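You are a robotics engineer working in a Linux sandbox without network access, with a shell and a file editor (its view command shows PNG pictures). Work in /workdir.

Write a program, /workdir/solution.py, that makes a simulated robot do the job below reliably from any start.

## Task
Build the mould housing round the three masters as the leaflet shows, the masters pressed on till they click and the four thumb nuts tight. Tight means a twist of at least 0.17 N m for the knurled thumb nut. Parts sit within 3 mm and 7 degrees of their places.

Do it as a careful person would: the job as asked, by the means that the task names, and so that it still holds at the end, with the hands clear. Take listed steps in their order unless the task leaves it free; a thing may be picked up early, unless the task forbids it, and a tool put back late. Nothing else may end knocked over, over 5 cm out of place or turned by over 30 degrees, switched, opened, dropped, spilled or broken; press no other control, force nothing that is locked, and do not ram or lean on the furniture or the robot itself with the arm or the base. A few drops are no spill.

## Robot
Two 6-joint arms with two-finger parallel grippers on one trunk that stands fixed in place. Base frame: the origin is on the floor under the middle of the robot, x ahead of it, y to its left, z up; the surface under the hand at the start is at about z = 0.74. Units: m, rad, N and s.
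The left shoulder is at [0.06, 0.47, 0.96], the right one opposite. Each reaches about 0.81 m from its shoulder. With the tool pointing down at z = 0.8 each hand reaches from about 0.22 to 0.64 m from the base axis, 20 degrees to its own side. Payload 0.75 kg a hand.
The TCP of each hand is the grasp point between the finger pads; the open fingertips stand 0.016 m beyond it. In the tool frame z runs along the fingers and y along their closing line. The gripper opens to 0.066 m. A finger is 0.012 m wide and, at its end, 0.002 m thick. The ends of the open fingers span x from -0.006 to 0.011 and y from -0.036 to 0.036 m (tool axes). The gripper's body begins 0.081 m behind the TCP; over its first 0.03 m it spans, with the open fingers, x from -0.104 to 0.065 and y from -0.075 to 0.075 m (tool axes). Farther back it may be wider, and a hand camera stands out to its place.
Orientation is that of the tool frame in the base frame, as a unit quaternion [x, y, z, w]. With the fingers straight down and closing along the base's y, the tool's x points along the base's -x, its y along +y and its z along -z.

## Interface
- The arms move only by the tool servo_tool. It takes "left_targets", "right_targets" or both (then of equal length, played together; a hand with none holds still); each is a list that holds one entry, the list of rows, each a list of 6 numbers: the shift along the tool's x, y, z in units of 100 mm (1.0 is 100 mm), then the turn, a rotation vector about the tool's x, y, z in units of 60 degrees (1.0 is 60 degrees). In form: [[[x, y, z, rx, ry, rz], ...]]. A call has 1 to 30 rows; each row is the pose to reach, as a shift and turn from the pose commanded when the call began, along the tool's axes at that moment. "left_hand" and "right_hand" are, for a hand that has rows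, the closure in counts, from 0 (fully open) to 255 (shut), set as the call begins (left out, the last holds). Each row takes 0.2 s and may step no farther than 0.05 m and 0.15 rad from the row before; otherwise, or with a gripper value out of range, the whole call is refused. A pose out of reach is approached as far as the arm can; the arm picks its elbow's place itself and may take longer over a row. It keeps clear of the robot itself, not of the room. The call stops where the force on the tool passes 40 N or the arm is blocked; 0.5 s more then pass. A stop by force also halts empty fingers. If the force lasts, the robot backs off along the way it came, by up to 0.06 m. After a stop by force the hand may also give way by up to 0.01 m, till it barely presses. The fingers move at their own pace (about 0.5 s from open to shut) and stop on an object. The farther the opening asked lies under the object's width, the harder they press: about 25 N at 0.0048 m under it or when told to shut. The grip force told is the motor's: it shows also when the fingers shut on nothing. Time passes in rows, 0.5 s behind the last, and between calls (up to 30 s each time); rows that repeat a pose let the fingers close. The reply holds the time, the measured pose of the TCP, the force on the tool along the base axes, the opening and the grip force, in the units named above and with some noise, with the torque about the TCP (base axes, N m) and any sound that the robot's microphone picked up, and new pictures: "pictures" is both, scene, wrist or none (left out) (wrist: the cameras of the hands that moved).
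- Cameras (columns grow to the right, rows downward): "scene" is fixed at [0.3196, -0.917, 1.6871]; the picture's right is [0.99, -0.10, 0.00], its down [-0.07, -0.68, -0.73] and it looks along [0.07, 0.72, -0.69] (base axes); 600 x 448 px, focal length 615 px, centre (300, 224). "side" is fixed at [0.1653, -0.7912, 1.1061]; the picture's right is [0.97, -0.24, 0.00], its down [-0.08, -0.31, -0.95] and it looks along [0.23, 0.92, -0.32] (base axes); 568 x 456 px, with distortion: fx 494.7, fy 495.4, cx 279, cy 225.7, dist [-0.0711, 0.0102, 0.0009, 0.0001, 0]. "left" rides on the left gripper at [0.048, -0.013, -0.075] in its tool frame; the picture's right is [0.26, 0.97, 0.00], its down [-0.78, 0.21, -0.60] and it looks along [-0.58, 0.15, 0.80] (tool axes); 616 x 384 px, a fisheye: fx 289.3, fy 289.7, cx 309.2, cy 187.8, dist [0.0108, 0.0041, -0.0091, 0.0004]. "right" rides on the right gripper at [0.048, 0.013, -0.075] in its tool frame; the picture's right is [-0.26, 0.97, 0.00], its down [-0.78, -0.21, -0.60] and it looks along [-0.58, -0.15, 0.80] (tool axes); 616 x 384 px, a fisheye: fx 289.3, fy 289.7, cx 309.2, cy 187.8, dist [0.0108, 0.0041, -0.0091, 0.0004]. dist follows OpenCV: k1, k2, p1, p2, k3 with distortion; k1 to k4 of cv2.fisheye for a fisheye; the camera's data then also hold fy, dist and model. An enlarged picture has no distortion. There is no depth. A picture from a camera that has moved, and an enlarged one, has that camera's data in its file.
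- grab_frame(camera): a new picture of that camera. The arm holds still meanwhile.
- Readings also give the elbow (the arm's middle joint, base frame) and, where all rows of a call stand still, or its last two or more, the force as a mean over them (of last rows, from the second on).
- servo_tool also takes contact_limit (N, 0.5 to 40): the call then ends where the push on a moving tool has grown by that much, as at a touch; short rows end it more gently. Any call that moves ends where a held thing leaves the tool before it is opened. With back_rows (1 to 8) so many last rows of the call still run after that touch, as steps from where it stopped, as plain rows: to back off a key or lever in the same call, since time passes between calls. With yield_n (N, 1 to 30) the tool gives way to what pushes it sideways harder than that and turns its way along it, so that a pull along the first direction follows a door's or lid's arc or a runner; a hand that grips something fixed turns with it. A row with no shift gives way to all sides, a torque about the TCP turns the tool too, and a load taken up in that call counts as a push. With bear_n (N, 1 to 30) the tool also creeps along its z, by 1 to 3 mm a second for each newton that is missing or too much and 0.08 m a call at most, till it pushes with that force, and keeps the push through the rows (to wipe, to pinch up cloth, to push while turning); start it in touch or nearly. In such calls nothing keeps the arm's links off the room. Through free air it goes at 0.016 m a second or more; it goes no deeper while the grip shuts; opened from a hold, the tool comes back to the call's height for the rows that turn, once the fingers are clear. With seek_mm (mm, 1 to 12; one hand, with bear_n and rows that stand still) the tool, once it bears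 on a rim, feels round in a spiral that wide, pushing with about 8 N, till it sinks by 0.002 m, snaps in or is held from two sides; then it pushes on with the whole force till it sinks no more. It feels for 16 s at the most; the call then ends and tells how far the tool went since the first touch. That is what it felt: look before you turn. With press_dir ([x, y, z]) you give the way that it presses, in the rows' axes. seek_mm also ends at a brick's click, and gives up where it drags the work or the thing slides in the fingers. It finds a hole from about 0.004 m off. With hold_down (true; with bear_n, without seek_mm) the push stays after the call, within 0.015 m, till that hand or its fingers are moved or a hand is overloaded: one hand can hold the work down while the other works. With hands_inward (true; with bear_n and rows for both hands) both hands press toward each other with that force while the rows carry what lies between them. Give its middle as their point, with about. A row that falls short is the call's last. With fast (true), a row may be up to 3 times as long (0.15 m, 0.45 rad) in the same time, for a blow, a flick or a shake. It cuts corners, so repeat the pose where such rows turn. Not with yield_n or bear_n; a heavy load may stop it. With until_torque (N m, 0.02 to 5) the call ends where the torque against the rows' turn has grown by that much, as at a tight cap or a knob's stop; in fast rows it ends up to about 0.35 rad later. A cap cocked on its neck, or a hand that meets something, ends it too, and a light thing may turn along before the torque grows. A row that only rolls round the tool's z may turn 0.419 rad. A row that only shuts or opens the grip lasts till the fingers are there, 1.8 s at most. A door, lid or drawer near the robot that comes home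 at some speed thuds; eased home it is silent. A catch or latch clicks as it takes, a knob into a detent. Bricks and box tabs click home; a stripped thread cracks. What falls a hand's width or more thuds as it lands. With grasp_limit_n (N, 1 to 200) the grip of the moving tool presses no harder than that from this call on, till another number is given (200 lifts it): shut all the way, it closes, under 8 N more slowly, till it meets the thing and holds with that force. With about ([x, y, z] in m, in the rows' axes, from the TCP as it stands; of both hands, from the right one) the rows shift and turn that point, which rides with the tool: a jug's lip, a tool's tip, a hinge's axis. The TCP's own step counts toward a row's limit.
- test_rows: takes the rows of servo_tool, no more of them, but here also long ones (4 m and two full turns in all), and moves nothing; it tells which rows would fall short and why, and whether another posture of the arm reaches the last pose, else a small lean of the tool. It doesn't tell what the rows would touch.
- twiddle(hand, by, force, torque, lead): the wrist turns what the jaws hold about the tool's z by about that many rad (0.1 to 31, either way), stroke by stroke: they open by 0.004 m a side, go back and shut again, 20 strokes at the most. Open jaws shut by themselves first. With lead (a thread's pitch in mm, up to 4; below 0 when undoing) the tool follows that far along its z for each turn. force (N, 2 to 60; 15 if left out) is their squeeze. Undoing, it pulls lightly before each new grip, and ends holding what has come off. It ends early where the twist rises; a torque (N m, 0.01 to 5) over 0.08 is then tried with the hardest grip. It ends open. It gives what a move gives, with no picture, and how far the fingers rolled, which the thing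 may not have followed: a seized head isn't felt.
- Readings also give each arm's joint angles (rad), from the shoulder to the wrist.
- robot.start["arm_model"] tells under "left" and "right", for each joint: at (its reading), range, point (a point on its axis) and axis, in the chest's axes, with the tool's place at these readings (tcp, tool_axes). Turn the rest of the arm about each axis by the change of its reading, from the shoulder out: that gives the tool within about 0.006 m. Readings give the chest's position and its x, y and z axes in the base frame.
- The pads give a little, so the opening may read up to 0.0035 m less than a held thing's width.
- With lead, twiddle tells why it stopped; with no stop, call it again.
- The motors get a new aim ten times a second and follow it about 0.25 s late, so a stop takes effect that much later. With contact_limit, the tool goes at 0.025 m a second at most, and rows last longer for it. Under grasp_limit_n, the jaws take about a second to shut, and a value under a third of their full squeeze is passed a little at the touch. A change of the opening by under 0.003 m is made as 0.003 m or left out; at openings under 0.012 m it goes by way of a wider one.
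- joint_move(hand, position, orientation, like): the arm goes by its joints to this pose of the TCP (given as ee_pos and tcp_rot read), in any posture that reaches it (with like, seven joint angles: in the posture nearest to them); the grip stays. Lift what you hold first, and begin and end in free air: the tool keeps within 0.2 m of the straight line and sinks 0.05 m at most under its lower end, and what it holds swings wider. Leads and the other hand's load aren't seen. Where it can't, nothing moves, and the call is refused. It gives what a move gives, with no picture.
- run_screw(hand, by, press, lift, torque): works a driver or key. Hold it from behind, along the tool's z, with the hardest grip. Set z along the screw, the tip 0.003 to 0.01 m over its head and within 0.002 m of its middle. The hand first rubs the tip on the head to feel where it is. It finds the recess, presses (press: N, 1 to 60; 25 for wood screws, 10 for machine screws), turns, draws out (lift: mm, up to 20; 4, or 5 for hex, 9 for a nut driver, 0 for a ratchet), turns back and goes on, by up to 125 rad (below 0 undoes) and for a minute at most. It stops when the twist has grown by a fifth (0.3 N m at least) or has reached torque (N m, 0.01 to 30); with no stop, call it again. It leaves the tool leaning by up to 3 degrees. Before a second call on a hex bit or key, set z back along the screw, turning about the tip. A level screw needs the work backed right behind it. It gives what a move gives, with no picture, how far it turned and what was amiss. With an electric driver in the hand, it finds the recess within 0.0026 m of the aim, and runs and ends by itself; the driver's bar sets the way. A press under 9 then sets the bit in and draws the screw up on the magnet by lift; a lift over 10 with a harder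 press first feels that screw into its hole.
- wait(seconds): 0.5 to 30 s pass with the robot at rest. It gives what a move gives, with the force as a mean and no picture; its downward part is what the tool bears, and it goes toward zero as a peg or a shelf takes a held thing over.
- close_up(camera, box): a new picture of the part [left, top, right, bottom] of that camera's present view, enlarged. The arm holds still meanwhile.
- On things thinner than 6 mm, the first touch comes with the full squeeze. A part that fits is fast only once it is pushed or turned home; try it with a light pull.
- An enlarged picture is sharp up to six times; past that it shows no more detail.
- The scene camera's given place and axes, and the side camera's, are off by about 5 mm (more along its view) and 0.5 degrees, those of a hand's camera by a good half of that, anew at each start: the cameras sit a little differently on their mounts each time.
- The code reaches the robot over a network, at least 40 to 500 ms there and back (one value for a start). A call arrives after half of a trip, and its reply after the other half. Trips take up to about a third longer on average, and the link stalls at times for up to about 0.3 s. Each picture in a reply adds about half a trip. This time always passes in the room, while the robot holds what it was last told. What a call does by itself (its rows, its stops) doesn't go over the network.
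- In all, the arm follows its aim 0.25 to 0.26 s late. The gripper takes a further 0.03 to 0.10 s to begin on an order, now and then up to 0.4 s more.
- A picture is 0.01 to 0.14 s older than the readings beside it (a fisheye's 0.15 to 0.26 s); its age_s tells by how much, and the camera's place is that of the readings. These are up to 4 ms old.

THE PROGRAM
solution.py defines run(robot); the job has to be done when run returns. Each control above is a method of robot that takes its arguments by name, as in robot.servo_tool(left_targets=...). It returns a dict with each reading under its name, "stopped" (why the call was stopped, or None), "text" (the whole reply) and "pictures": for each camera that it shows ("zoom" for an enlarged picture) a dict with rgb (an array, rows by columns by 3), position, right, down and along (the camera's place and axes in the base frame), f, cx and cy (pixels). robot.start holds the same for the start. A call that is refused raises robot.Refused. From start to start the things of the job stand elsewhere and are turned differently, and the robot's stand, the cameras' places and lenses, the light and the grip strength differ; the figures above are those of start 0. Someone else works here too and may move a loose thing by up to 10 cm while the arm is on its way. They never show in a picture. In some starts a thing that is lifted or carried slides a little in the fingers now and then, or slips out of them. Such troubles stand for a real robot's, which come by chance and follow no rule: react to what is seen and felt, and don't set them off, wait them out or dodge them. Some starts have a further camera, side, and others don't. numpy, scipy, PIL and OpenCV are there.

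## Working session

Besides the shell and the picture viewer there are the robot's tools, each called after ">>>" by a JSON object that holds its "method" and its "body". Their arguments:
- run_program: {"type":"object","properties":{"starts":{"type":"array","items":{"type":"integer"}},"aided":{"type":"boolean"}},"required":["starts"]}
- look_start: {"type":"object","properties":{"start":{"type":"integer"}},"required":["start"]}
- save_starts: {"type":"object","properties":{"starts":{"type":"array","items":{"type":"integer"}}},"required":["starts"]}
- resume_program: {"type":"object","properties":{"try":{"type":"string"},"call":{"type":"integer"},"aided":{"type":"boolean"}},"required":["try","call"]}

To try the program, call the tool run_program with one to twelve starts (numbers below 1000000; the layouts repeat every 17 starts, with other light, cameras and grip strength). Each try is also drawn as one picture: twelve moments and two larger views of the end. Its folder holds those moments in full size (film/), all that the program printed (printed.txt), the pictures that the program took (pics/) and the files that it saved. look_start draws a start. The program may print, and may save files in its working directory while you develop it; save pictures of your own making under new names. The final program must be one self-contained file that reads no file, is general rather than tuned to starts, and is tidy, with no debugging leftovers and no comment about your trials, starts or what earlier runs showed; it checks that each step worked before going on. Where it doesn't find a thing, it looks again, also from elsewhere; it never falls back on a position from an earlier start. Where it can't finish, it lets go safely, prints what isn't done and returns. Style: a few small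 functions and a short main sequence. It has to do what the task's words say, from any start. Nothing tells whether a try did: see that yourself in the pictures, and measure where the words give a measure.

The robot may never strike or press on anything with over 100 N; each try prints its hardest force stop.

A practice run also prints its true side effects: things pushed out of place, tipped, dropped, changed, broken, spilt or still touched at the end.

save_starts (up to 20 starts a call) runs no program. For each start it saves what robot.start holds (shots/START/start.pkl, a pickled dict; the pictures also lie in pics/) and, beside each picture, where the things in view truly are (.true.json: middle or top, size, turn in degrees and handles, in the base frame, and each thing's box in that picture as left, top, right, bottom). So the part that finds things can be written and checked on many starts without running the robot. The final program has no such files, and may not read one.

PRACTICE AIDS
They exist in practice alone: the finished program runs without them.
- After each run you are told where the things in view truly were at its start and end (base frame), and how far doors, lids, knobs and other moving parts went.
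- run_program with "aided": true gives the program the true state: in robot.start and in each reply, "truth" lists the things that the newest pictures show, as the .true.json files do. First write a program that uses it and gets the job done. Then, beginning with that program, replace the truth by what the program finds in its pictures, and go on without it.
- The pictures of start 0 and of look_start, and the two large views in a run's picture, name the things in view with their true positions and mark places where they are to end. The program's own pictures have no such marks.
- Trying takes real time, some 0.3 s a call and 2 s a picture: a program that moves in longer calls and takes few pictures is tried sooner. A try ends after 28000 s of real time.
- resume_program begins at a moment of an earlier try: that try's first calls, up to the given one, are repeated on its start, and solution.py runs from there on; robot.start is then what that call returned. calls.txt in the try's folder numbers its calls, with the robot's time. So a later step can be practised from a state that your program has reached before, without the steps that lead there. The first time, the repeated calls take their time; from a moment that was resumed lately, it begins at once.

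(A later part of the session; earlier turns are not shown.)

```bash
cd /workdir; cat src/h_plan.py src/i_find.py
```

```text
# ---------------------------------------------------------------- choosing grasps and regrasps

REGRASP, SPARE, SKEWS = 4.0, 6 * MM, np.array([0, -12, 12]) * DEG


class Slot:
    """Where a part has to go, in the plate's axes; it engages at entry above that, and may slide the last bit by itself."""

    def __init__(self, kind, x, y, z, entry, yaw=0):
        self.kind, self.T, self.entry = kind, shift(x * MM, y * MM, z * MM) @ rot_z(yaw * DEG), entry * MM
        self.slide = 16 * MM if entry > 40 else 0
        self.thing, self.done, self.turned = None, False, 0


def sits(bench, thing, slot):
    """Whether a part is in a slot, to judge by its last sighting; it may be lower, as a nut is along its thread."""
    offset = apply(inv(bench.plate), thing.T[:3, 3]) - slot.T[:3, 3]
    offset[2] -= np.clip(offset[2], -5 * MM, 0)
    return np.linalg.norm(offset) < 4 * MM and gap(thing.T @ thing.kind.likes, bench.plate @ slot.T)[1].min() < 10 * DEG


def strain(arm, relief, poses, widths, rise=30 * MM, short=0):
    """How awkward tool poses are for an arm; infinite where it cannot get within short of them or would touch something."""
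    costs = np.full(poses.shape[:-2], np.inf)
    halves = np.broadcast_to(np.round((widths / 2 + SPARE) / MM).astype(int), costs.shape)
    for half in np.unique(halves):
        fit = (halves == half) & (abs(poses[..., 2, 1]) < 0.55) & (poses[..., 2, 2] < -0.3)
        if fit.any():
            slack = np.minimum(arm.slack(shift(z=short) @ poses[fit]), arm.slack(shift(z=rise) @ poses[fit]))
            fit[fit] = slack > 0.03
            room = relief.room(poses[fit], hand_points(int(half)))
            steep = np.maximum(poses[fit][:, 2, 2] + 0.7, 0) + poses[fit][:, 2, 1] ** 2
            stretch = 0.25 / (arm.joints(poses[fit])[:, 2] - 0.2) ** 2
            lacking = np.maximum(0.03 - arm.slack(poses[fit]), 0) if short else 0
            costs[fit] = 0.05 / slack[slack > 0.03] + stretch + np.array([np.inf, 3, 0.7, 0])[room] + 8 * steep + 200 * lacking
            for T in arm.unlucky:
                costs[fit] += 1.5 * (np.dot((12, 3), gap(T, poses[fit])) < 1.5)
    return costs


def standing(thing):
    return abs(thing.T[2, 2]) > 0.7


def skewed(thing, poses, angle):
    """Tool poses turned so that the part turns to suit as the fingers shut: a wall tips in its rack, others swivel."""
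    if thing.kind in WALLS and standing(thing):
        return about(thing.T[:3, 3] - 17 * MM * UP, turn(np.multiply.outer(angle / 2, thing.T[:3, 1]))) @ poses
    return about(apply(poses, PINCH), rot_z(angle)) @ poses


def pick_costs(bench, relief, thing):
    """The cost of taking a part as it lies, by arm, skew, like of the part and grasp."""
    kind = thing.kind
    poses = skewed(thing, (thing.T @ kind.likes)[:, None] @ kind.grasps, SKEWS[:, None, None])
    costs = np.array([strain(arm, relief, poses, kind.widths) for arm in bench.arms])
    return costs + 2 * (1 + poses[..., 2, 2]) + kind.risks + 10 * abs(SKEWS)[:, None, None]


def free_spots(bench, relief, shun=None, count=9):
    """Level places, well apart and far from everything, where a part may be put down."""
    x, y = np.mgrid[-165:100:10, -305:306:10].reshape(2, -1) * MM
    grid = np.ix_(*(low + np.arange(n) * MM for low, n in zip(relief.LOW, relief.SIZE)))
    free = cv2.distanceTransform(np.uint8(relief.heights < ground_height(*grid) + 2 * MM), cv2.DIST_L2, 3)
    places = np.c_[x, y, ground_height(x, y)]
    clearance = free[relief.cells(places)] * MM
    merit = np.where(clearance > 35 * MM, np.minimum(clearance, 0.06) - 0.08 * abs(y) - 0.2 * abs(x + 0.145), -np.inf)
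    if shun is not None:
        merit[np.linalg.norm(apply(bench.board, places) - shun[:3, 3], axis=1) < 0.11] = -np.inf
    spots = []
    while len(spots) < count and merit.max() > -np.inf:
        spots.append(places[merit.argmax()])
        merit[np.linalg.norm(places - spots[-1], axis=1) < 55 * MM] = -np.inf
    return bench.board @ pose(spots)


def stances(kind):
    """Ways to let a part go on the ground: its pose, the rest that it comes to, and how far it topples into that."""
    options = []
    for number, (tilt, spin) in enumerate(kind.stances):
        for topple in (0, kind.topple / 2, kind.topple) if tilt == 0 else (0,):
            for twist in {spin, kind.stances[-1][1]} if tilt == 0 else (spin,):
                for side in (1, -1) if tilt + topple else (1,):
                    T = kind.grounded(rot_y(side * (tilt + topple) * DEG) @ rot_z(twist * DEG))
                    for yaw in range(0, 360, 15):
                        rest = (yaw + 90 - 90 * side) % (360 // kind.flips) if tilt % 180 else (yaw + twist) % (360 // kind.spins)
                        options.append((rot_z(yaw * DEG) @ T, 24 * number + rest // 15, topple))
    return map(np.array, zip(*options))


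@functools.cache
def hands_apart(kind):
    """For each grasp of one hand and each of the other (on each like of the part), whether both fit on it at once."""
    second = (kind.likes[:, None] @ kind.grasps).reshape(-1, 4, 4)
    points = np.r_[PALM.skin(20 * MM), finger_shape(8).skin(9 * MM)]
    apart = np.zeros((len(kind.grasps), len(second)), bool)
    for k, first in enumerate(kind.grasps):
        solids = PALM.solids + finger_shape(round((kind.widths[k] / 2 + SPARE) / MM)).solids
        wide = np.flatnonzero(second[:, :3, 2] @ first[:3, 2] < 0.2)
        moved = apply(inv(first) @ second[wide], points)
        apart[k, wide] = np.all([solid.distance(moved).min(1) > 12 * MM for solid in solids], 0)
    return apart.reshape(len(kind.grasps), len(kind.likes), -1)


class Plan:
    """The cheapest way to get a part into its slot, by way of the board or the other hand where need be."""

    def __init__(self, bench, thing, slot, detour=False):
        self.bench, self.thing, self.slot, self.kind, self.detour = bench, thing, slot, thing.kind, detour
        self.relief = bench.relief(thing)
        self.seats = bench.plate @ slot.T @ self.kind.likes
        self.onward = np.array([self.seating(arm, self.kind.grasps, self.kind.widths).min(0) for arm in bench.arms])
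        self.direct, self.stops = self.onward.copy(), None
        self.facings = [(0, 0, 0)] if standing(thing) else [(0, 0, 0), (0, 40, 0), (0, 40, 40), (0, 40, -40), (0, 0, 40), (0, 0, -40)]

    def seating(self, arm, grasps, widths):
        lean = np.arccos(np.clip(-grasps[:, 2, 2], -1, 1))
        off_centre = np.hypot(*apply(grasps, PINCH)[:, :2].T)
        costs = strain(arm, self.relief, self.seats[:, None] @ grasps, widths - 3 * MM, self.slot.entry + 12 * MM, self.slot.slide)
        return costs + 4 * lean ** 2 + 20 * off_centre

    def add_stops(self):
        """Work out what it costs to go on from each place and rest on the board."""
        kind, spots = self.kind, free_spots(self.bench, self.relief, self.thing.T if self.detour else None)
        poses, rests, topples = stances(kind)
        self.stops = (spots[:, None] @ poses).reshape(-1, 4, 4)
        rests = (72 * np.arange(len(spots))[:, None] + rests).ravel()
        topples = np.tile(topples, len(spots))
        costs = np.array([strain(arm, self.relief, self.stops[:, None] @ kind.grasps, kind.widths) for arm in self.bench.arms])
        for _ in range(3):
            worth = np.full(rests.max() + 1, np.inf)
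            np.minimum.at(worth, rests[topples == 0], (costs + kind.risks + self.onward[:, None]).min((0, 2))[topples == 0])
            self.worth = worth[rests] + REGRASP + topples / 20
            by_stop = (costs + self.worth[:, None]).min(1)
            self.onward = np.minimum(self.direct, by_stop)
        if self.detour:
            self.onward = by_stop

    def meetings(self, giver, grasps):
        """For a wall in these grasps: the cheapest pose in the air to pass it on, and the other hand's grasp."""
        kind, taker = self.kind, self.bench.other(giver)
        rolls = (rot_x(np.arange(24) * 15 * DEG) @ rot_z(np.array([0, np.pi]))[:, None]).reshape(-1, 4, 4)
        air = (pose((0.34, 0, 0.93)) @ turn(np.array(self.facings) * DEG)[:, None] @ rolls).reshape(-1, 4, 4)
        second = (kind.likes[:, None] @ kind.grasps).reshape(-1, 4, 4)
        costs = []
        for arm, held in ((giver, grasps), (taker, second)):
            poses = air[:, None] @ held
            slack = np.minimum(arm.slack(poses), arm.slack(poses @ shift(z=-50 * MM)))
            clear = apply(poses.reshape(-1, 4, 4), PALM.corners)[..., 2].min(1).reshape(slack.shape) > STAND_TOP + 15 * MM
            costs.append(np.where((slack > 0.1) & clear & (poses[..., 2, 2] < 0.05), 0.2 / np.maximum(slack, 0.1), np.inf))
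        nearest = np.add(*gap(grasps[:, None], kind.grasps) * np.array([30, 1])[:, None, None]).argmin(1)
        onward = np.tile(self.onward[self.bench.arms.index(taker)], len(kind.likes))
        taking = np.where(hands_apart(kind).reshape(len(kind.grasps), -1)[nearest], onward, np.inf)
        options = []
        for giving, onward in zip(costs[0].T, taking):
            total = giving[:, None] + costs[1] + onward
            where, which = np.unravel_index(total.argmin(), total.shape)
            options.append((total.min() + REGRASP, air[where], *divmod(which, len(kind.grasps))))
        return options

    def first_grasp(self):
        """Cost and arm, then skew, like of the part and number of the grasp with which to pick it up."""
        kind, costs = self.kind, pick_costs(self.bench, self.relief, self.thing)
        if self.detour or (costs + self.onward[:, None, None]).min() > REGRASP + 2:
            if kind.topple:
                self.add_stops()
            for _ in range(2 * (kind in WALLS)):
                passing = [[option[0] for option in self.meetings(arm, kind.grasps)] for arm in self.bench.arms]
                self.onward = np.minimum(self.direct, passing)
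        total = costs + self.onward[:, None, None]
        side, skew, like, number = np.unravel_index(total.argmin(), total.shape)
        return total.min(), self.bench.arms[side], SKEWS[skew], like, number

    def next_move(self, arm):
        """What to do with the part as it truly sits in the hand: the kind of move and its goal."""
        grasp, width = inv(arm.hold)[None], np.array([arm.width + 1.5 * MM])
        costs = self.seating(arm, grasp, width)[:, 0] + (np.inf if self.detour else 0)
        options = [(costs.min(), "seat", self.slot.T @ self.kind.likes[costs.argmin()])]
        if costs.min() > REGRASP and self.kind.topple:
            if self.stops is None:
                self.add_stops()
            costs = strain(arm, self.relief, self.stops @ grasp, width) + self.worth
            options.append((costs.min(), "rest", self.stops[costs.argmin()]))
        elif costs.min() > REGRASP and self.kind in WALLS:
            cost, *meeting = self.meetings(arm, grasp)[0]
            options.append((cost, "pass", meeting))
        cost, move, goal = min(options, key=lambda option: option[0])
        if cost == np.inf:
            raise Trouble("no way to go on with the " + self.kind.name)
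        return move, goal


def leaflet():
    """All slots in the order of the leaflet's steps."""
    top = 48 - POCKET_DEPTH
    return ([Slot(kind, 0, y, kind.half[2] / MM + 0.5, PEG_TOP - 0.5) for kind, y in ((EGG, 40), (CRYSTAL, 0), (CONE, -40))]
            + [Slot(POST, x, y, top - 24, STUD_TOP + POCKET_DEPTH) for x, y in STUDS[::-1]]
            + [Slot(LONG_WALL, x, 0, 22, top) for x in (45, -45)]
            + [Slot(SHORT_WALL, 0, y, 22, top, 90) for y in (75, -75)]
            + [Slot(FRAME, 0, 0, top + 3, STUD_TOP - top)]
            + [Slot(NUT, x, y, STUD_TOP + 4.8, 1.7) for x, y in STUDS[::-1]])


# ---------------------------------------------------------------- finding the parts

HUES = {"orange": (27, 11, 0.55), "red": (-2, 15, 0.45), "purple": (271, 25, 0.3), "blue": (205, 20, 0.2), "brass": (52, 16, 0.1)}
GRAIN = 2 * MM


def likeness(view, grid, grounds):
    """For each tone, where a grid looks like a part of it; grey parts are what differs from the ground round them."""
    bright = (view.rgb.min(2) > 0.8 * view.rgb.max(2)) & (view.rgb[..., 1] > 0.7 * np.percentile(view.rgb[..., 1], 98))
    white = np.median(view.rgb[bright], 0) if bright.sum() > 500 else np.full(3, 200)
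    rgb = np.float32((view.sample(view.pixels(grid), cv2.GaussianBlur(view.rgb, (0, 0), 0.7)) + 1) / white)
    hue, saturation, value = cv2.split(cv2.cvtColor(rgb, cv2.COLOR_RGB2HSV))
    maps = {tone: (abs(wrap(hue - middle, 360)) < width) & (saturation > least) for tone, (middle, width, least) in HUES.items()}
    odd, level = np.zeros_like(hue), np.log(rgb)
    for ground in filter(np.any, grounds):
        plain = np.float32(ground & (np.linalg.norm(level - np.median(level[ground], 0), axis=2) < 0.5))[..., None]
        mean = cv2.blur(level * plain, (51, 51)) / (cv2.blur(plain, (51, 51))[..., None] + 1e-4)
        odd += ground * np.clip(np.linalg.norm(level - mean, axis=2) / 0.4, 0, 1)
    maps["any"] = odd * ((saturation < 0.3) | (abs(hue - 140) < 30)) * ~maps["brass"]
    maps["black"] = (saturation < 0.25) & (value < 0.45)
    maps["brass"] = maps["brass"] + 0.2 * odd
    return {tone: np.float16(image) for tone, image in maps.items()}


def best_views(views, point, count=4):
    """Near views, from different sides, in which the fingers leave a point free."""
    points, chosen = point + block((-12, 12), (-12, 12), (0,)), []
    sights = np.array([view.T[:3, 3] - point for view in views])
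    merit = np.array([view.clear(points).mean() ** 2 for view in views]) / np.linalg.norm(sights, axis=1)
    while len(chosen) < count and merit.max() > 0:
        chosen.append(views[merit.argmax()])
        merit *= np.minimum(np.linalg.norm(unit(sights) - unit(sights[merit.argmax()]), axis=1) / 0.4, 1)
    return chosen


class Survey:
    """Wide pictures laid over the ground, in which to look for loose parts."""

    def __init__(self, bench):
        self.bench, self.views, self.weights, self.maps = bench, [], [], []
        x, y = np.mgrid[TABLE_EDGE + 4:LEAFLET_EDGE + 15:GRAIN / MM, -500:500:GRAIN / MM]
        self.grid = apply(bench.board, np.dstack([x, y, np.full_like(x, -BOARD_DEPTH)]) * MM)
        outside = np.max([BOARD[0] - x, x - BOARD[1], abs(y) - BOARD[2]], 0)
        self.grounds = outside < -6, outside > 6

    def add(self, views):
        known = [(thing.kind.shape, thing.T) for thing in self.bench.things] + [(FITTINGS, self.bench.board)]
        for view in views:
            seen, distance = view.shows(self.grid, known), np.linalg.norm(self.grid - view.T[:3, 3], axis=2)
            self.views.append(view)
            self.weights.append(np.float32(seen * sum(self.grounds) * (0.3 / distance) ** 4))
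            self.maps.append(likeness(view, self.grid, [seen & ground for ground in self.grounds]))

    def places(self, kind, count):
        """The places that look most like a kind of part, leaving out what known things account for."""
        size, tried = kind.half[:2].max(), np.zeros(self.grid.shape[:2], bool)
        on_plate = (abs(apply(inv(self.bench.plate), self.grid)[..., :2]) < PLATE.corners.max(0)[:2] + 10 * MM).all(2)
        for _ in range(count):
            total = sum(weight * maps[kind.tone] for weight, maps in zip(self.weights, self.maps))
            total, weight = (cv2.GaussianBlur(a, (0, 0), 0.6 * size / GRAIN) for a in (total, sum(self.weights)))
            image = total / (weight + 0.2 + 0.2 * cv2.dilate(weight, np.ones((41, 41)))) * np.where(on_plate, 0.25, 1)
            place = self.grid[np.unravel_index(np.where(tried, -1, image).argmax(), image.shape)]
            tried |= np.linalg.norm(self.grid - place, axis=2) < max(size, 25 * MM)
            yield place

    def fit(self, kind, T):
        """Refine a pose; one that is nearly level is made so, and counts a little more."""
        views, covers = best_views(self.views, T[:3, 3]), screens(self.bench, T)
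        fit = fit_pose(views, kind.shape, T, doubt(3, 8), covers, (7, 4, 3))
        level = settled(self.bench, kind, fit.T)
        rise, tilt = gap(level, fit.T)
        if rise < 7 * MM and tilt * kind.half.max() < 3.7 * MM:
            fit.T = fit_pose(views, kind.shape, level, seen_from(level, doubt((3, 3, 0.05), (0.05, 0.05, 8))), covers, (4, 3)).T
            fit.support += 0.05
        return fit

    def examine(self, kind, place):
        """Try a kind of part in every way that it can lie at a place, and give the best fit."""
        views, relief, covers = best_views(self.views, place), self.bench.relief(), screens(self.bench, pose(place))
        slides = np.mgrid[-8:9, -8:9, 0:1].reshape(3, -1).T * max(2 * MM, kind.half.max() / 20)
        tries = [sorted((slid(views, kind.shape, relief.dropped(kind.shape, pose(place) @ T), slides, 2, covers) for T in lies),
                        key=lambda option: -option[0])[:2] for lies in kind.lies]
        tries = sorted(itertools.chain(*tries), key=lambda option: -option[0])[:5]
        tries = [slid(views, kind.shape, relief.dropped(kind.shape, T), slides / 2, 1, covers)[1] for _, T in tries]
        return max((self.fit(kind, T) for T in tries), key=lambda fit: fit.support)

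    def refind(self, kind, T):
        """Look for a part where it was last seen; it may have fallen over there."""
        fits = [self.fit(kind, T)] + ([self.examine(kind, T[:3, 3])] if kind.topple else [])
        return self.accept(kind, max(fits, key=lambda fit: fit.support), FAIR_MATCH)

    def accept(self, kind, fit, least=SURE_MATCH):
        if fit.support < least or any(gap(thing.T, fit.T)[0] < 12 * MM for thing in self.bench.things):
            return False
        self.bench.things.append(Thing(kind, fit.T))
        for view, weight in zip(self.views, self.weights):
            weight *= view.shows(self.grid, [(kind.shape, fit.T)])
        return True

    def search(self, kind, hints, again):
        """Look for the missing parts of a kind; again gives more pictures of a doubtful place."""
        doubtful = []
        for view in self.views:
            view.slopes.clear()
        for place in itertools.chain(self.places(kind, missing(self.bench, kind) + 5), hints):
            if not missing(self.bench, kind):
                return
            fit = self.examine(kind, place)
            if not self.accept(kind, fit):
                doubtful.append((fit.support - 0.02 * len(doubtful), fit.T[:3, 3]))
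        fits = []
        for _, place in sorted(doubtful, key=lambda option: -option[0]):
            if missing(self.bench, kind):
                self.add(again(place))
                fits.append(self.examine(kind, place))
                self.accept(kind, fits[-1], FAIR_MATCH)
        for fit in sorted(fits, key=lambda fit: -fit.support):
            if missing(self.bench, kind):
                self.accept(kind, fit, GOOD_MATCH)


def missing(bench, kind):
    return KIT[kind] - sum(thing.kind is kind for thing in bench.things)


def settled(bench, kind, T):
    """The level rest, on the plate, the board or the table, that is nearest to a pose."""
    ups = np.array([(T @ like)[:3, :3] @ rest[2, :3] for rest in kind.rests for like in kind.likes])
    T = about(T[:3, 3], swing(ups[ups[:, 2].argmax()], UP)) @ T
    drops = bench.board[2, 3] - np.array([0, BOARD_DEPTH, TABLE_DEPTH]) * MM - apply(T, kind.shape.corners)[:, 2].min()
    return shift(z=min(drops, key=abs)) @ T


def look_round(bench, point):
    """Wide pictures of a place from several sides."""
    x, y, _ = apply(inv(bench.board), point) / MM
    arm, views = bench.arms[int(point[1] < 0)], []
    park(bench, bench.other(arm))
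    with contextlib.suppress(Trouble):
        for dx, dy in (-70, 0), (20, 60), (20, -60):
            views += overview(bench, arm, x + dx, y + dy, 0.22)
    return views


def take_stock(bench):
    """Find the plate and every part that is not built in yet, first where it is expected and then anywhere."""
    survey, views = Survey(bench), []
    for arm in sorted(bench.arms, key=lambda arm: -gap(arm.tool, rest_pose(arm))[0]):
        for x, y in [(-130, 70), (-130, 290), (-60, 400), (130, 300), (130, 100), (0, 100)]:
            views += overview(bench, arm, x, y * arm.side)
        park(bench, arm)
    if not bench.blind:
        track_plate(bench, best_views(views, bench.plate[:3, 3]), 12 * MM, rot_z(np.arange(-20, 21, 5) * DEG))
    for slot in bench.slots:
        if slot.thing and not slot.done:
            slot.thing.slot, slot.thing = None, None
    expected = [(t.kind, t.T) for t in bench.things if t.slot is None] or [(kind, bench.board @ T) for kind, T in HOMES]
    bench.things, bench.blind = [t for t in bench.things if t.slot is not None], False
    survey.add(views)
    gone = [(kind, T) for kind, T in expected if not survey.refind(kind, T)]
    for kind in KIT:
        survey.search(kind, [T[:3, 3] for other, T in gone if other is kind], functools.partial(look_round, bench))
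    debug_stock(bench, survey)
```

```bash
cd /workdir; cat src/j_hands.py
```

```text
# ---------------------------------------------------------------- fine motions

class Approach:
    """Toward a goal along a line in short steps, steered by the readings so that given points keep to that line."""

    EASE = np.array([1.3, 2, 3, 10, 10, 12]) * 1e-3

    def __init__(self, arm, goal, points=(FINGERTIP,), axis=UP):
        self.arm, self.goal, self.points, self.axis = arm, goal, np.array(points), axis
        self.focus, self.at_ease, self.stray_at_touch = self.points.mean(0), None, 0
        self.across = np.eye(3) - np.outer(axis, axis)

    @property
    def miss(self):
        return (apply(self.goal, self.focus) - apply(self.arm.tool, self.focus)) @ self.across

    @property
    def height(self):
        return (apply(self.arm.tool, self.focus) - apply(self.goal, self.focus)) @ self.axis

    @property
    def stray(self):
        return np.linalg.norm((apply(self.arm.tool, self.points) - apply(self.goal, self.points)) @ self.across, axis=1).max()

    @property
    def floor(self):
        """The lowest level, from just under the goal upward, that the joints allow."""
        levels = np.arange(-5, 20) * MM
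        return levels[np.argmax(self.arm.slack(pose(np.outer(levels, self.axis)) @ self.goal) > 0.025)]

    @property
    def lag(self):
        return self.arm.joints(self.arm.target) - self.arm.joints(self.arm.tool)

    def command(self, changes):
        if not self.arm.drive(self.arm.joints(self.arm.target) + changes):
            raise Trouble("the " + self.arm.name + " arm was stopped")

    def step(self, rise, gain=0.6):
        """Move along the line; sideways it is mostly the wrist that steers, as it has the least friction."""
        along, rates = np.eye(3) - self.across, self.arm.rates(self.focus)
        miss = np.r_[self.miss, to_vector(self.goal @ inv(self.arm.tool))[3:]]
        care = (np.kron(np.diag([1, 0]), self.across / (0.3 * MM) ** 2 + along / (2 * MM) ** 2)
                + np.kron(np.diag([0, 1]), self.across / (0.45 * DEG) ** 2 + along / (0.15 * DEG) ** 2))
        steer = np.linalg.solve(rates.T @ care @ rates + np.diag(self.EASE ** -2), rates.T @ care @ miss)
        self.command(gain * steer + np.linalg.solve(rates, np.r_[rise * self.axis, 0, 0, 0]))

    def push(self, force, rows=1):
        """Have the joints' springs add a force to what the hand bears on."""
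        if self.at_ease is None:
            self.at_ease = self.lag
        self.command(np.outer(np.arange(1, rows + 1) / rows, force @ self.arm.rates(self.focus)[:3] / STIFFNESS))

    def ease(self):
        """Take the push off again, slowly."""
        if self.at_ease is not None:
            self.command(np.outer(np.linspace(0.2, 1, 5), self.at_ease - self.lag))
        self.at_ease = None

    def swoop(self, level, opening=None):
        """Go to a level without steering."""
        end = pose(level * self.axis) @ self.goal
        count = int(max(gap(self.arm.tool, end) / np.array([10 * MM, 0.1]))) + 2
        if not self.arm.follow(between(self.arm.tool, end, np.arange(1, count + 1) / count), opening):
            raise Trouble("the " + self.arm.name + " arm was stopped")

    def sink(self, level, step=3 * MM, leeway=np.inf):
        """Go on to a level, pausing to line up when farther than leeway off; tells whether nothing was in the way."""
        mark, stray, idle, pauses, free = self.height, self.stray, 0, 8, np.clip(self.arm.load, 1.5, 4)
        while self.height > level + 0.7 * MM:
            touching = self.arm.load > free + 2
            pause = pauses > 0 and self.stray > leeway and not touching
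            drop = 0 if pause else np.clip(self.height - level, 1.2 * MM, step)
            self.step(-drop, 0.2 if touching else 0.7 if pause else 0.6)
            idle, pauses = idle + drop, pauses - pause
            if self.height < mark - 0.8 * MM:
                mark, idle, free = self.height, 0, min(max(self.arm.load, 1.5), free + 0.5)
                stray = self.stray
            if self.arm.load > free + 8 or idle > 5 * MM and self.arm.load > free + 3.5 or idle > 16 * MM:
                self.stray_at_touch = min(stray, self.stray)
                self.step(idle + 2 * MM, 0)
                return False
        return True

    def line_up(self, tolerance, tries=7):
        for _ in range(tries):
            if self.stray < tolerance:
                break
            self.step(0, 0.7)

    def climb(self, level, step=8 * MM):
        for _ in range(20):
            if self.height > level:
                break
            self.step(step if self.arm.load > -2 else min(step, 4.5 * MM))


# ---------------------------------------------------------------- picking and placing

def match(views, shape, T, spread, covers, turns):
    """Fit a shape near a pose, searching a little wider, and in these turns, if it does not match well at once."""
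    fit = fit_pose(views, shape, T, spread, covers, (24, 14, 7, 4))
    if fit.support >= FAIR_MATCH:
        return fit
    variances, axes = np.linalg.eigh(spread[:3, :3])
    slides = np.mgrid[0:1, -8:9, -8:9].reshape(3, -1).T * 0.5 * np.sqrt(variances) @ (T[:3, :3] @ axes).T
    starts = [slid(views, shape, T @ turned, slides, 4, covers)[1] for turned in turns]
    fits = [fit_pose(views, shape, start, spread, covers, (14, 7, 4)) for start in starts]
    return best_of([(fit.support + 0.05, fit)] + [(other.support, other) for other in fits])[1]


def right_way_up(view, T, covers):
    """A nut's pose, turned over if it is the other side that shows; the rim of the collar tells them apart."""
    plain = T if T[:3, 2] @ (view.T - T)[:3, 3] > 0 else T @ OVERTURN
    top, bottom = (fit_pose([view], NUT.shape, U, doubt(0.7, 1), covers, (7, 4)) for U in (plain, plain @ OVERTURN))
    rim = fit_pose([view], COLLAR, bottom.T @ OVERTURN, doubt(0.4, 0.1), covers, (7, 4))
    shown = bottom.T if bottom.support + rim.support > top.support + 0.24 else top.T
    return T if shown[:3, 2] @ T[:3, 2] > 0 else shown


def sight(bench, arm, thing, spread, turns=(np.eye(4),), least=GOOD_MATCH):
    """Refine a thing's pose in a new picture; tells whether it matched."""
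    view = arm.look(thing.corners, 25)
    if arm.held is thing:
        thing.T = arm.tool @ arm.hold
    covers = screens(bench, thing.T, thing)
    fit = match([view], thing.kind.shape, thing.T, spread, covers, turns)
    if thing.kind is NUT and thing.slot is None:
        fit.T = right_way_up(view, fit.T, covers)
    debug_fit(bench, arm, view, thing, fit)
    if fit.support > least:
        thing.T = fit.T
    return fit.support > least


def sight_lying(bench, arm, thing):
    """Refine the pose of a thing that lies somewhere."""
    rise, tilt = gap(settled(bench, thing.kind, thing.T), thing.T)
    level, axis = rise < 7 * MM and tilt < 2 * DEG, thing.T[:3, 2]
    turns = inv(thing.T) @ about(thing.T[:3, 3], rot_z(np.array([0, -15, 15, -30, 30]) * DEG)) @ thing.T
    spread = doubt((3, 3, 0.75), (1.5, 1.5, 5)) if level else doubt((3, 3, 2.5), 5)
    if not sight(bench, arm, thing, seen_from(thing.T, spread), turns):
        raise Trouble("the " + thing.kind.name + " is not where it was")
    if level and thing.T[:3, 2] @ axis < 0:
        thing.T = settled(bench, thing.kind, thing.T)


def the_frame(bench):
    """The frame, once it is built in."""
    return next((thing for thing in bench.things if thing.kind is FRAME and thing.slot), None)


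def track_frame(bench, views, spread=2 * MM, turns=(np.eye(4),)):
    """Take the whole housing to stand where its frame is seen."""
    frame = the_frame(bench)
    fit = match(views, FRAME.shape, frame.T, sliding(spread), bench.shapes(frame), turns)
    debug_plate(bench, views[-1], fit, bench.shapes(frame), FRAME.shape)
    if fit.trusted:
        bench.move_plate(fit.T @ inv(frame.T) @ bench.plate)
    return fit


def plate_under_frame(bench, views):
    """The plate's best fit within the play that the frame has on the studs."""
    centred = bench.plate @ shift(*apply(inv(bench.plate), the_frame(bench).T[:3, 3])[:2])
    starts = [bench.plate] + [centred @ shift(x, y) for x in (-MM, MM) for y in (-MM, MM)]
    fits = [fit_pose(views, PLATE, T, sliding(MM), bench.shapes(), (7, 4)) for T in starts]
    options = [(fit.support + 0.04 * (fit is fits[0]), fit) for fit in fits if gap(fit.T, centred)[0] < 2.6 * MM]
    return best_of(options + [(0, Fit(bench.plate))])[1]


def track_plate(bench, views, spread=2 * MM, turns=(np.eye(4),)):
    """Measure anew where the plate stands, as it can slide."""
    frame = the_frame(bench)
    rough = track_frame(bench, views, spread, turns) if frame else Fit(bench.plate)
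    fit = plate_under_frame(bench, views) if rough.trusted else match(views, PLATE, bench.plate, sliding(spread), bench.shapes(), turns)
    debug_plate(bench, views[-1], fit, bench.shapes(), PLATE)
    if fit.trusted:
        bench.move_plate(fit.T, frame if rough.trusted else None)
    if max(rough.support, fit.support) < GOOD_MATCH and (rough if frame else fit).count > 40:
        raise Trouble("the base plate is not where it was")


def picture_of_slot(bench, arm, slot):
    size = np.maximum(slot.kind.half[:2].max(), 35 * MM) / MM
    return arm.look(apply(bench.plate, slot.T[:3, 3]) + block((-size, size), (-size, size), (-35, 0)))


def look_at_slot(bench, arm, slot):
    """Track the plate by what shows of it round a slot, and by a wide picture too if that is little."""
    views = [picture_of_slot(bench, arm, slot)]
    if len(visible_edges(views[0], PLATE, bench.plate, bench.shapes())[0]) < 70:
        views.append(arm.look())
    track_plate(bench, views)


def inspect(bench, arm):
    """Measure how the part sits in the fingers."""
    thing = arm.held
    thing.T = arm.tool @ arm.hold
    turns = inv(arm.hold) @ about(PINCH, rot_y(np.array([0, -10, 10, -20, 20, -32, 32]) * DEG)) @ arm.hold
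    if not arm.holding or not sight(bench, arm, thing, seen_from(arm.hold, doubt((1.5, 0.4, 1.5), (1, 4, 1))), turns):
        raise Trouble("the " + thing.kind.name + " is not seen in the hand")
    arm.hold = inv(arm.tool) @ thing.T


def close_on(arm, thing, like, number):
    """Shut the fingers on a thing, which comes to lie square and midway between them."""
    kind = thing.kind
    arm.grip(0)
    arm.grip(0)
    if abs(arm.width + 1.5 * MM - kind.widths[number]) > 3.5 * MM:
        raise Trouble("the fingers missed the " + kind.name)
    hold = inv(arm.tool) @ thing.T @ kind.likes[like]
    pinch = hold @ kind.grasps[number] @ pose(PINCH)
    squared = about(pinch[:3, 3], swing(pinch[:3, 1], (0, 1, 0)))
    arm.held, arm.hold = thing, shift(y=-pinch[1, 3]) @ squared @ hold


def pick(bench, arm, thing, skew, like, number):
    """Take a part up; tells whether it did, as it does not if the part is seen to lie the other way up."""
    kind = thing.kind
    expected = thing.T @ kind.likes[like]
    park(bench, bench.other(arm))
    top = thing.corners[:, 2].max() - apply(expected @ kind.grasps[number], FINGERTIP)[2]
    travel(bench, arm, raised(arm, skewed(thing, expected @ kind.grasps[number], skew), top + 18 * MM), kind.widths[number] + 2 * SPARE)
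    sight_lying(bench, arm, thing)
    turns = gap(thing.T @ kind.likes, expected)[1]
    if turns.min() > 120 * DEG:
        return False
    like = turns.argmin()
    approach = Approach(arm, skewed(thing, thing.T @ kind.likes[like] @ kind.grasps[number], skew))
    approach.swoop(top + 4 * MM)
    approach.sink(6 * MM, 6 * MM)
    approach.sink(0 if top > 4 * MM else -3 * MM)
    if approach.height > 3 * MM:
        approach.swoop(top + 18 * MM)
        raise Trouble("the fingers cannot get round the " + kind.name)
    approach.line_up(1.2 * MM, 3)
    close_on(arm, thing, like, number)
    approach.climb(14 * MM if kind in WALLS else 4 * MM)
    approach.swoop(35 * MM)
    inspect(bench, arm)
    return True


def let_go(bench, arm, spare=SPARE):
    """Open the fingers and draw them up clear of the part."""
    thing, approach = arm.held, Approach(arm, arm.tool)
    thing.T, arm.held = arm.tool @ arm.hold, None
    arm.follow(arm.tool[None], arm.width + 1.5 * MM + 2 * spare, 2)
    top = thing.corners[:, 2].max() - apply(arm.tool, FINGERTIP)[2]
    approach.climb(min(top, 12 * MM))
    approach.swoop(top + 20 * MM)


def bring(bench, arm, T):
    """Carry the part to a pose and see how it sits in the fingers."""
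    travel(bench, arm, T @ inv(arm.hold))
    inspect(bench, arm)


def unveiling(arm, T, point):
    """A pose of the held part, moved aside as far as it takes for the camera to see a point past it."""
    camera = inv(arm.hold) @ arm.eye
    for U in pose(np.outer(np.arange(0, 36, 5) * MM, unit((T @ camera)[:3, 1] * (1, 1, 0)))) @ T:
        if arm.slack(U @ inv(arm.hold)) > 0.02 and not arm.held.kind.shape.hides(camera[:3, 3], apply(inv(U), [point]), 3 * MM)[0]:
            return U
    return T


def lowering(bench, arm, T, short=0):
    """The approach that takes the held part down to a pose, steered by its lowest points."""
    goal, corners = T @ inv(arm.hold), arm.held.kind.shape.corners
    if gap(arm.tool, goal)[1] > 7 * DEG and strain(arm, bench.relief(), goal[None], arm.width - 3 * MM, short=short)[0] == np.inf:
        raise Trouble("the " + arm.held.kind.name + " has turned in the fingers")
    heights = apply(T, corners)[:, 2]
    return Approach(arm, goal, apply(arm.hold, corners[heights < heights.min() + 2 * MM]))


def put_down(bench, arm, T):
    bring(bench, arm, shift(z=20 * MM) @ T)
    thing, approach = arm.held, lowering(bench, arm, T)
    approach.swoop(7 * MM)
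    approach.sink(-4 * MM)
    if approach.height > 5 * MM:
        raise Trouble("the " + thing.kind.name + " does not get down to the board")
    let_go(bench, arm)
    thing.T = settled(bench, thing.kind, thing.T)
    sight_lying(bench, arm, thing)


def hand_over(bench, giver, T, like, number):
    """Pass a wall to the other hand in the air."""
    taker, thing = bench.other(giver), giver.held
    grasp = thing.kind.likes[like] @ thing.kind.grasps[number]
    bring(bench, giver, T)
    travel(bench, taker, thing.T @ grasp @ shift(z=-45 * MM), 24 * MM)
    sight(bench, taker, thing, doubt(1.5, 1))
    goal = thing.T @ grasp
    approach = Approach(taker, goal, axis=-goal[:3, 2])
    approach.swoop(8 * MM)
    approach.line_up(2 * MM, 3)
    approach.swoop(0)
    approach.line_up(1 * MM, 4)
    close_on(taker, thing, like, number)
    giver.held = None
    giver.grip(giver.width + 21 * MM)
    Approach(giver, giver.tool, axis=-giver.tool[:3, 2]).swoop(50 * MM)
    park(bench, giver)
    inspect(bench, taker)
    return taker


def onto_stud(approach):
    """Touch the stud's tip with the nut till that happens in line with it; tells whether the nut then stands on it."""
    for attempt in range(4):
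        approach.line_up(0.6 * MM, 7 * bool(attempt))
        if approach.sink(-4.3 * MM, 1.5 * MM, 0.8 * MM):
            break
        if approach.stray_at_touch < (1.1 + 0.2 * attempt) * MM and approach.height < 4.5 * MM:
            return approach.height > -3 * MM
    return False


def into_slot(approach, slot, leniency):
    """Lower a part into its slot; tells whether it got so far down that it will slide the rest."""
    floor = approach.floor if slot.slide else -5 * MM
    if approach.sink(slot.entry - 4 * MM, 1.5 * MM):
        approach.sink(min(max(floor + 5 * MM, 6 * MM), slot.entry), 7 * MM)
        approach.sink(floor, 2.5 * MM)
    return approach.height < max(floor + 7.2 * MM, 4.5 * MM * (slot.kind in WALLS)) + leniency


def insert(bench, arm, slot, seat):
    """Set the part into its slot, lifting it and aiming anew each time it catches."""
    bench.sounds.clear()
    nut, holds = slot.kind is NUT, []
    for attempt in range(4 if nut else 8):
        aside = rot_z(2.4 * attempt)[:3, 0] * 0.45 * MM * np.sqrt(max(attempt - 1, 0))
        above = shift(z=slot.entry + 20 * MM) @ bench.plate @ seat
        bring(bench, arm, unveiling(arm, above, apply(bench.plate, seat[:3, 3]) - 5 * MM * UP) if nut else above)
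        holds.append(arm.hold)
        if slot.kind in WALLS and gap(holds[0], arm.hold)[1] > 8 * DEG:
            raise Trouble("the " + slot.kind.name + " has turned in the fingers")
        look_at_slot(bench, arm, slot)
        approach = lowering(bench, arm, pose(aside) @ bench.plate @ seat, slot.slide)
        approach.swoop(slot.entry + 10 * MM)
        approach.sink(slot.entry + 2.5 * MM, 2 * MM)
        approach.line_up(0.5 * MM)
        debug_step(approach, "gate")
        done = onto_stud(approach) if nut else into_slot(approach, slot, 0.25 * MM * attempt)
        debug_step(approach, "end")
        if done:
            return approach
        approach.climb(slot.entry + 3 * MM)
        approach.swoop(slot.entry + 20 * MM)
    raise Trouble("the " + slot.kind.name + " does not go in")


def clicked(bench):
    """Whether a master was heard to go home, and not to come off again."""
    return bench.sounds[-1:] in (["snap"], ["click"])


def push_till_click(bench, approach, most):
    """Push down harder and harder, and sideways against the way that the master tips, till it clicks or slips."""
    lowest = approach.height - 3 * MM
    for _ in range(most // 4 + 3):
        if clicked(bench) or approach.height < lowest or np.linalg.norm(approach.miss) > 5 * MM:
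            break
        approach.push(0.5 * approach.miss / MM - np.clip(most - approach.arm.load, 0, 4) * UP)
        debug_step(approach, "press")
    approach.ease()


def prodding(arm, relief, point, leans):
    """Poses of the shut hand with its tip on a point, and how badly each suits a push straight down."""
    turns = rot_z(np.arange(24)[:, None] * 15 * DEG) @ rot_y(np.pi + np.r_[0, leans, np.negative(leans)] * DEG)
    poses = pose(point) @ turns.reshape(-1, 4, 4) @ pose(-FINGERTIP)
    askew = abs(np.cross(unit((point - arm.shoulder) * (1, 1, 0)), poses[:, :3, 2])[:, 2])
    return poses, strain(arm, relief, shift(z=5 * MM) @ poses, 0) + 8 * askew


def press_home(bench, thing):
    """Press a master on with the shut fingers on its top."""
    kind, relief, top = thing.kind, bench.relief(thing), thing.kind.half[2] * UP
    poses, costs = map(np.array, zip(*(prodding(arm, relief, apply(thing.T, top), (10, 20, 30, 40)) for arm in bench.arms)))
    costs += 8 * (1 + poses[..., 2, 2]) + [np.dot((3, 0.15), gap(arm.tool, poses[0])) for arm in bench.arms]
    side, number = np.unravel_index(costs.argmin(), costs.shape)
    arm, hold = bench.arms[side], pose(-apply(thing.T, top)) @ poses[side, number]
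    park(bench, bench.other(arm))
    travel(bench, arm, shift(z=22 * MM) @ poses[side, number], 30 * MM)
    if not sight(bench, arm, thing, doubt((1.5, 1.5, 0.3), (1.5, 1.5, 0.01 if kind.round else 2))):
        raise Trouble("the " + kind.name + " is not seen on its peg")
    approach = Approach(arm, pose(apply(thing.T, top)) @ hold)
    approach.swoop(13 * MM, 0)
    approach.sink(5.5 * MM)
    approach.line_up(0.5 * MM, 4)
    approach.sink(-3 * MM, 2 * MM)
    push_till_click(bench, approach, 32)
    approach.climb(approach.height + 3 * MM)
    approach.swoop(25 * MM)
```

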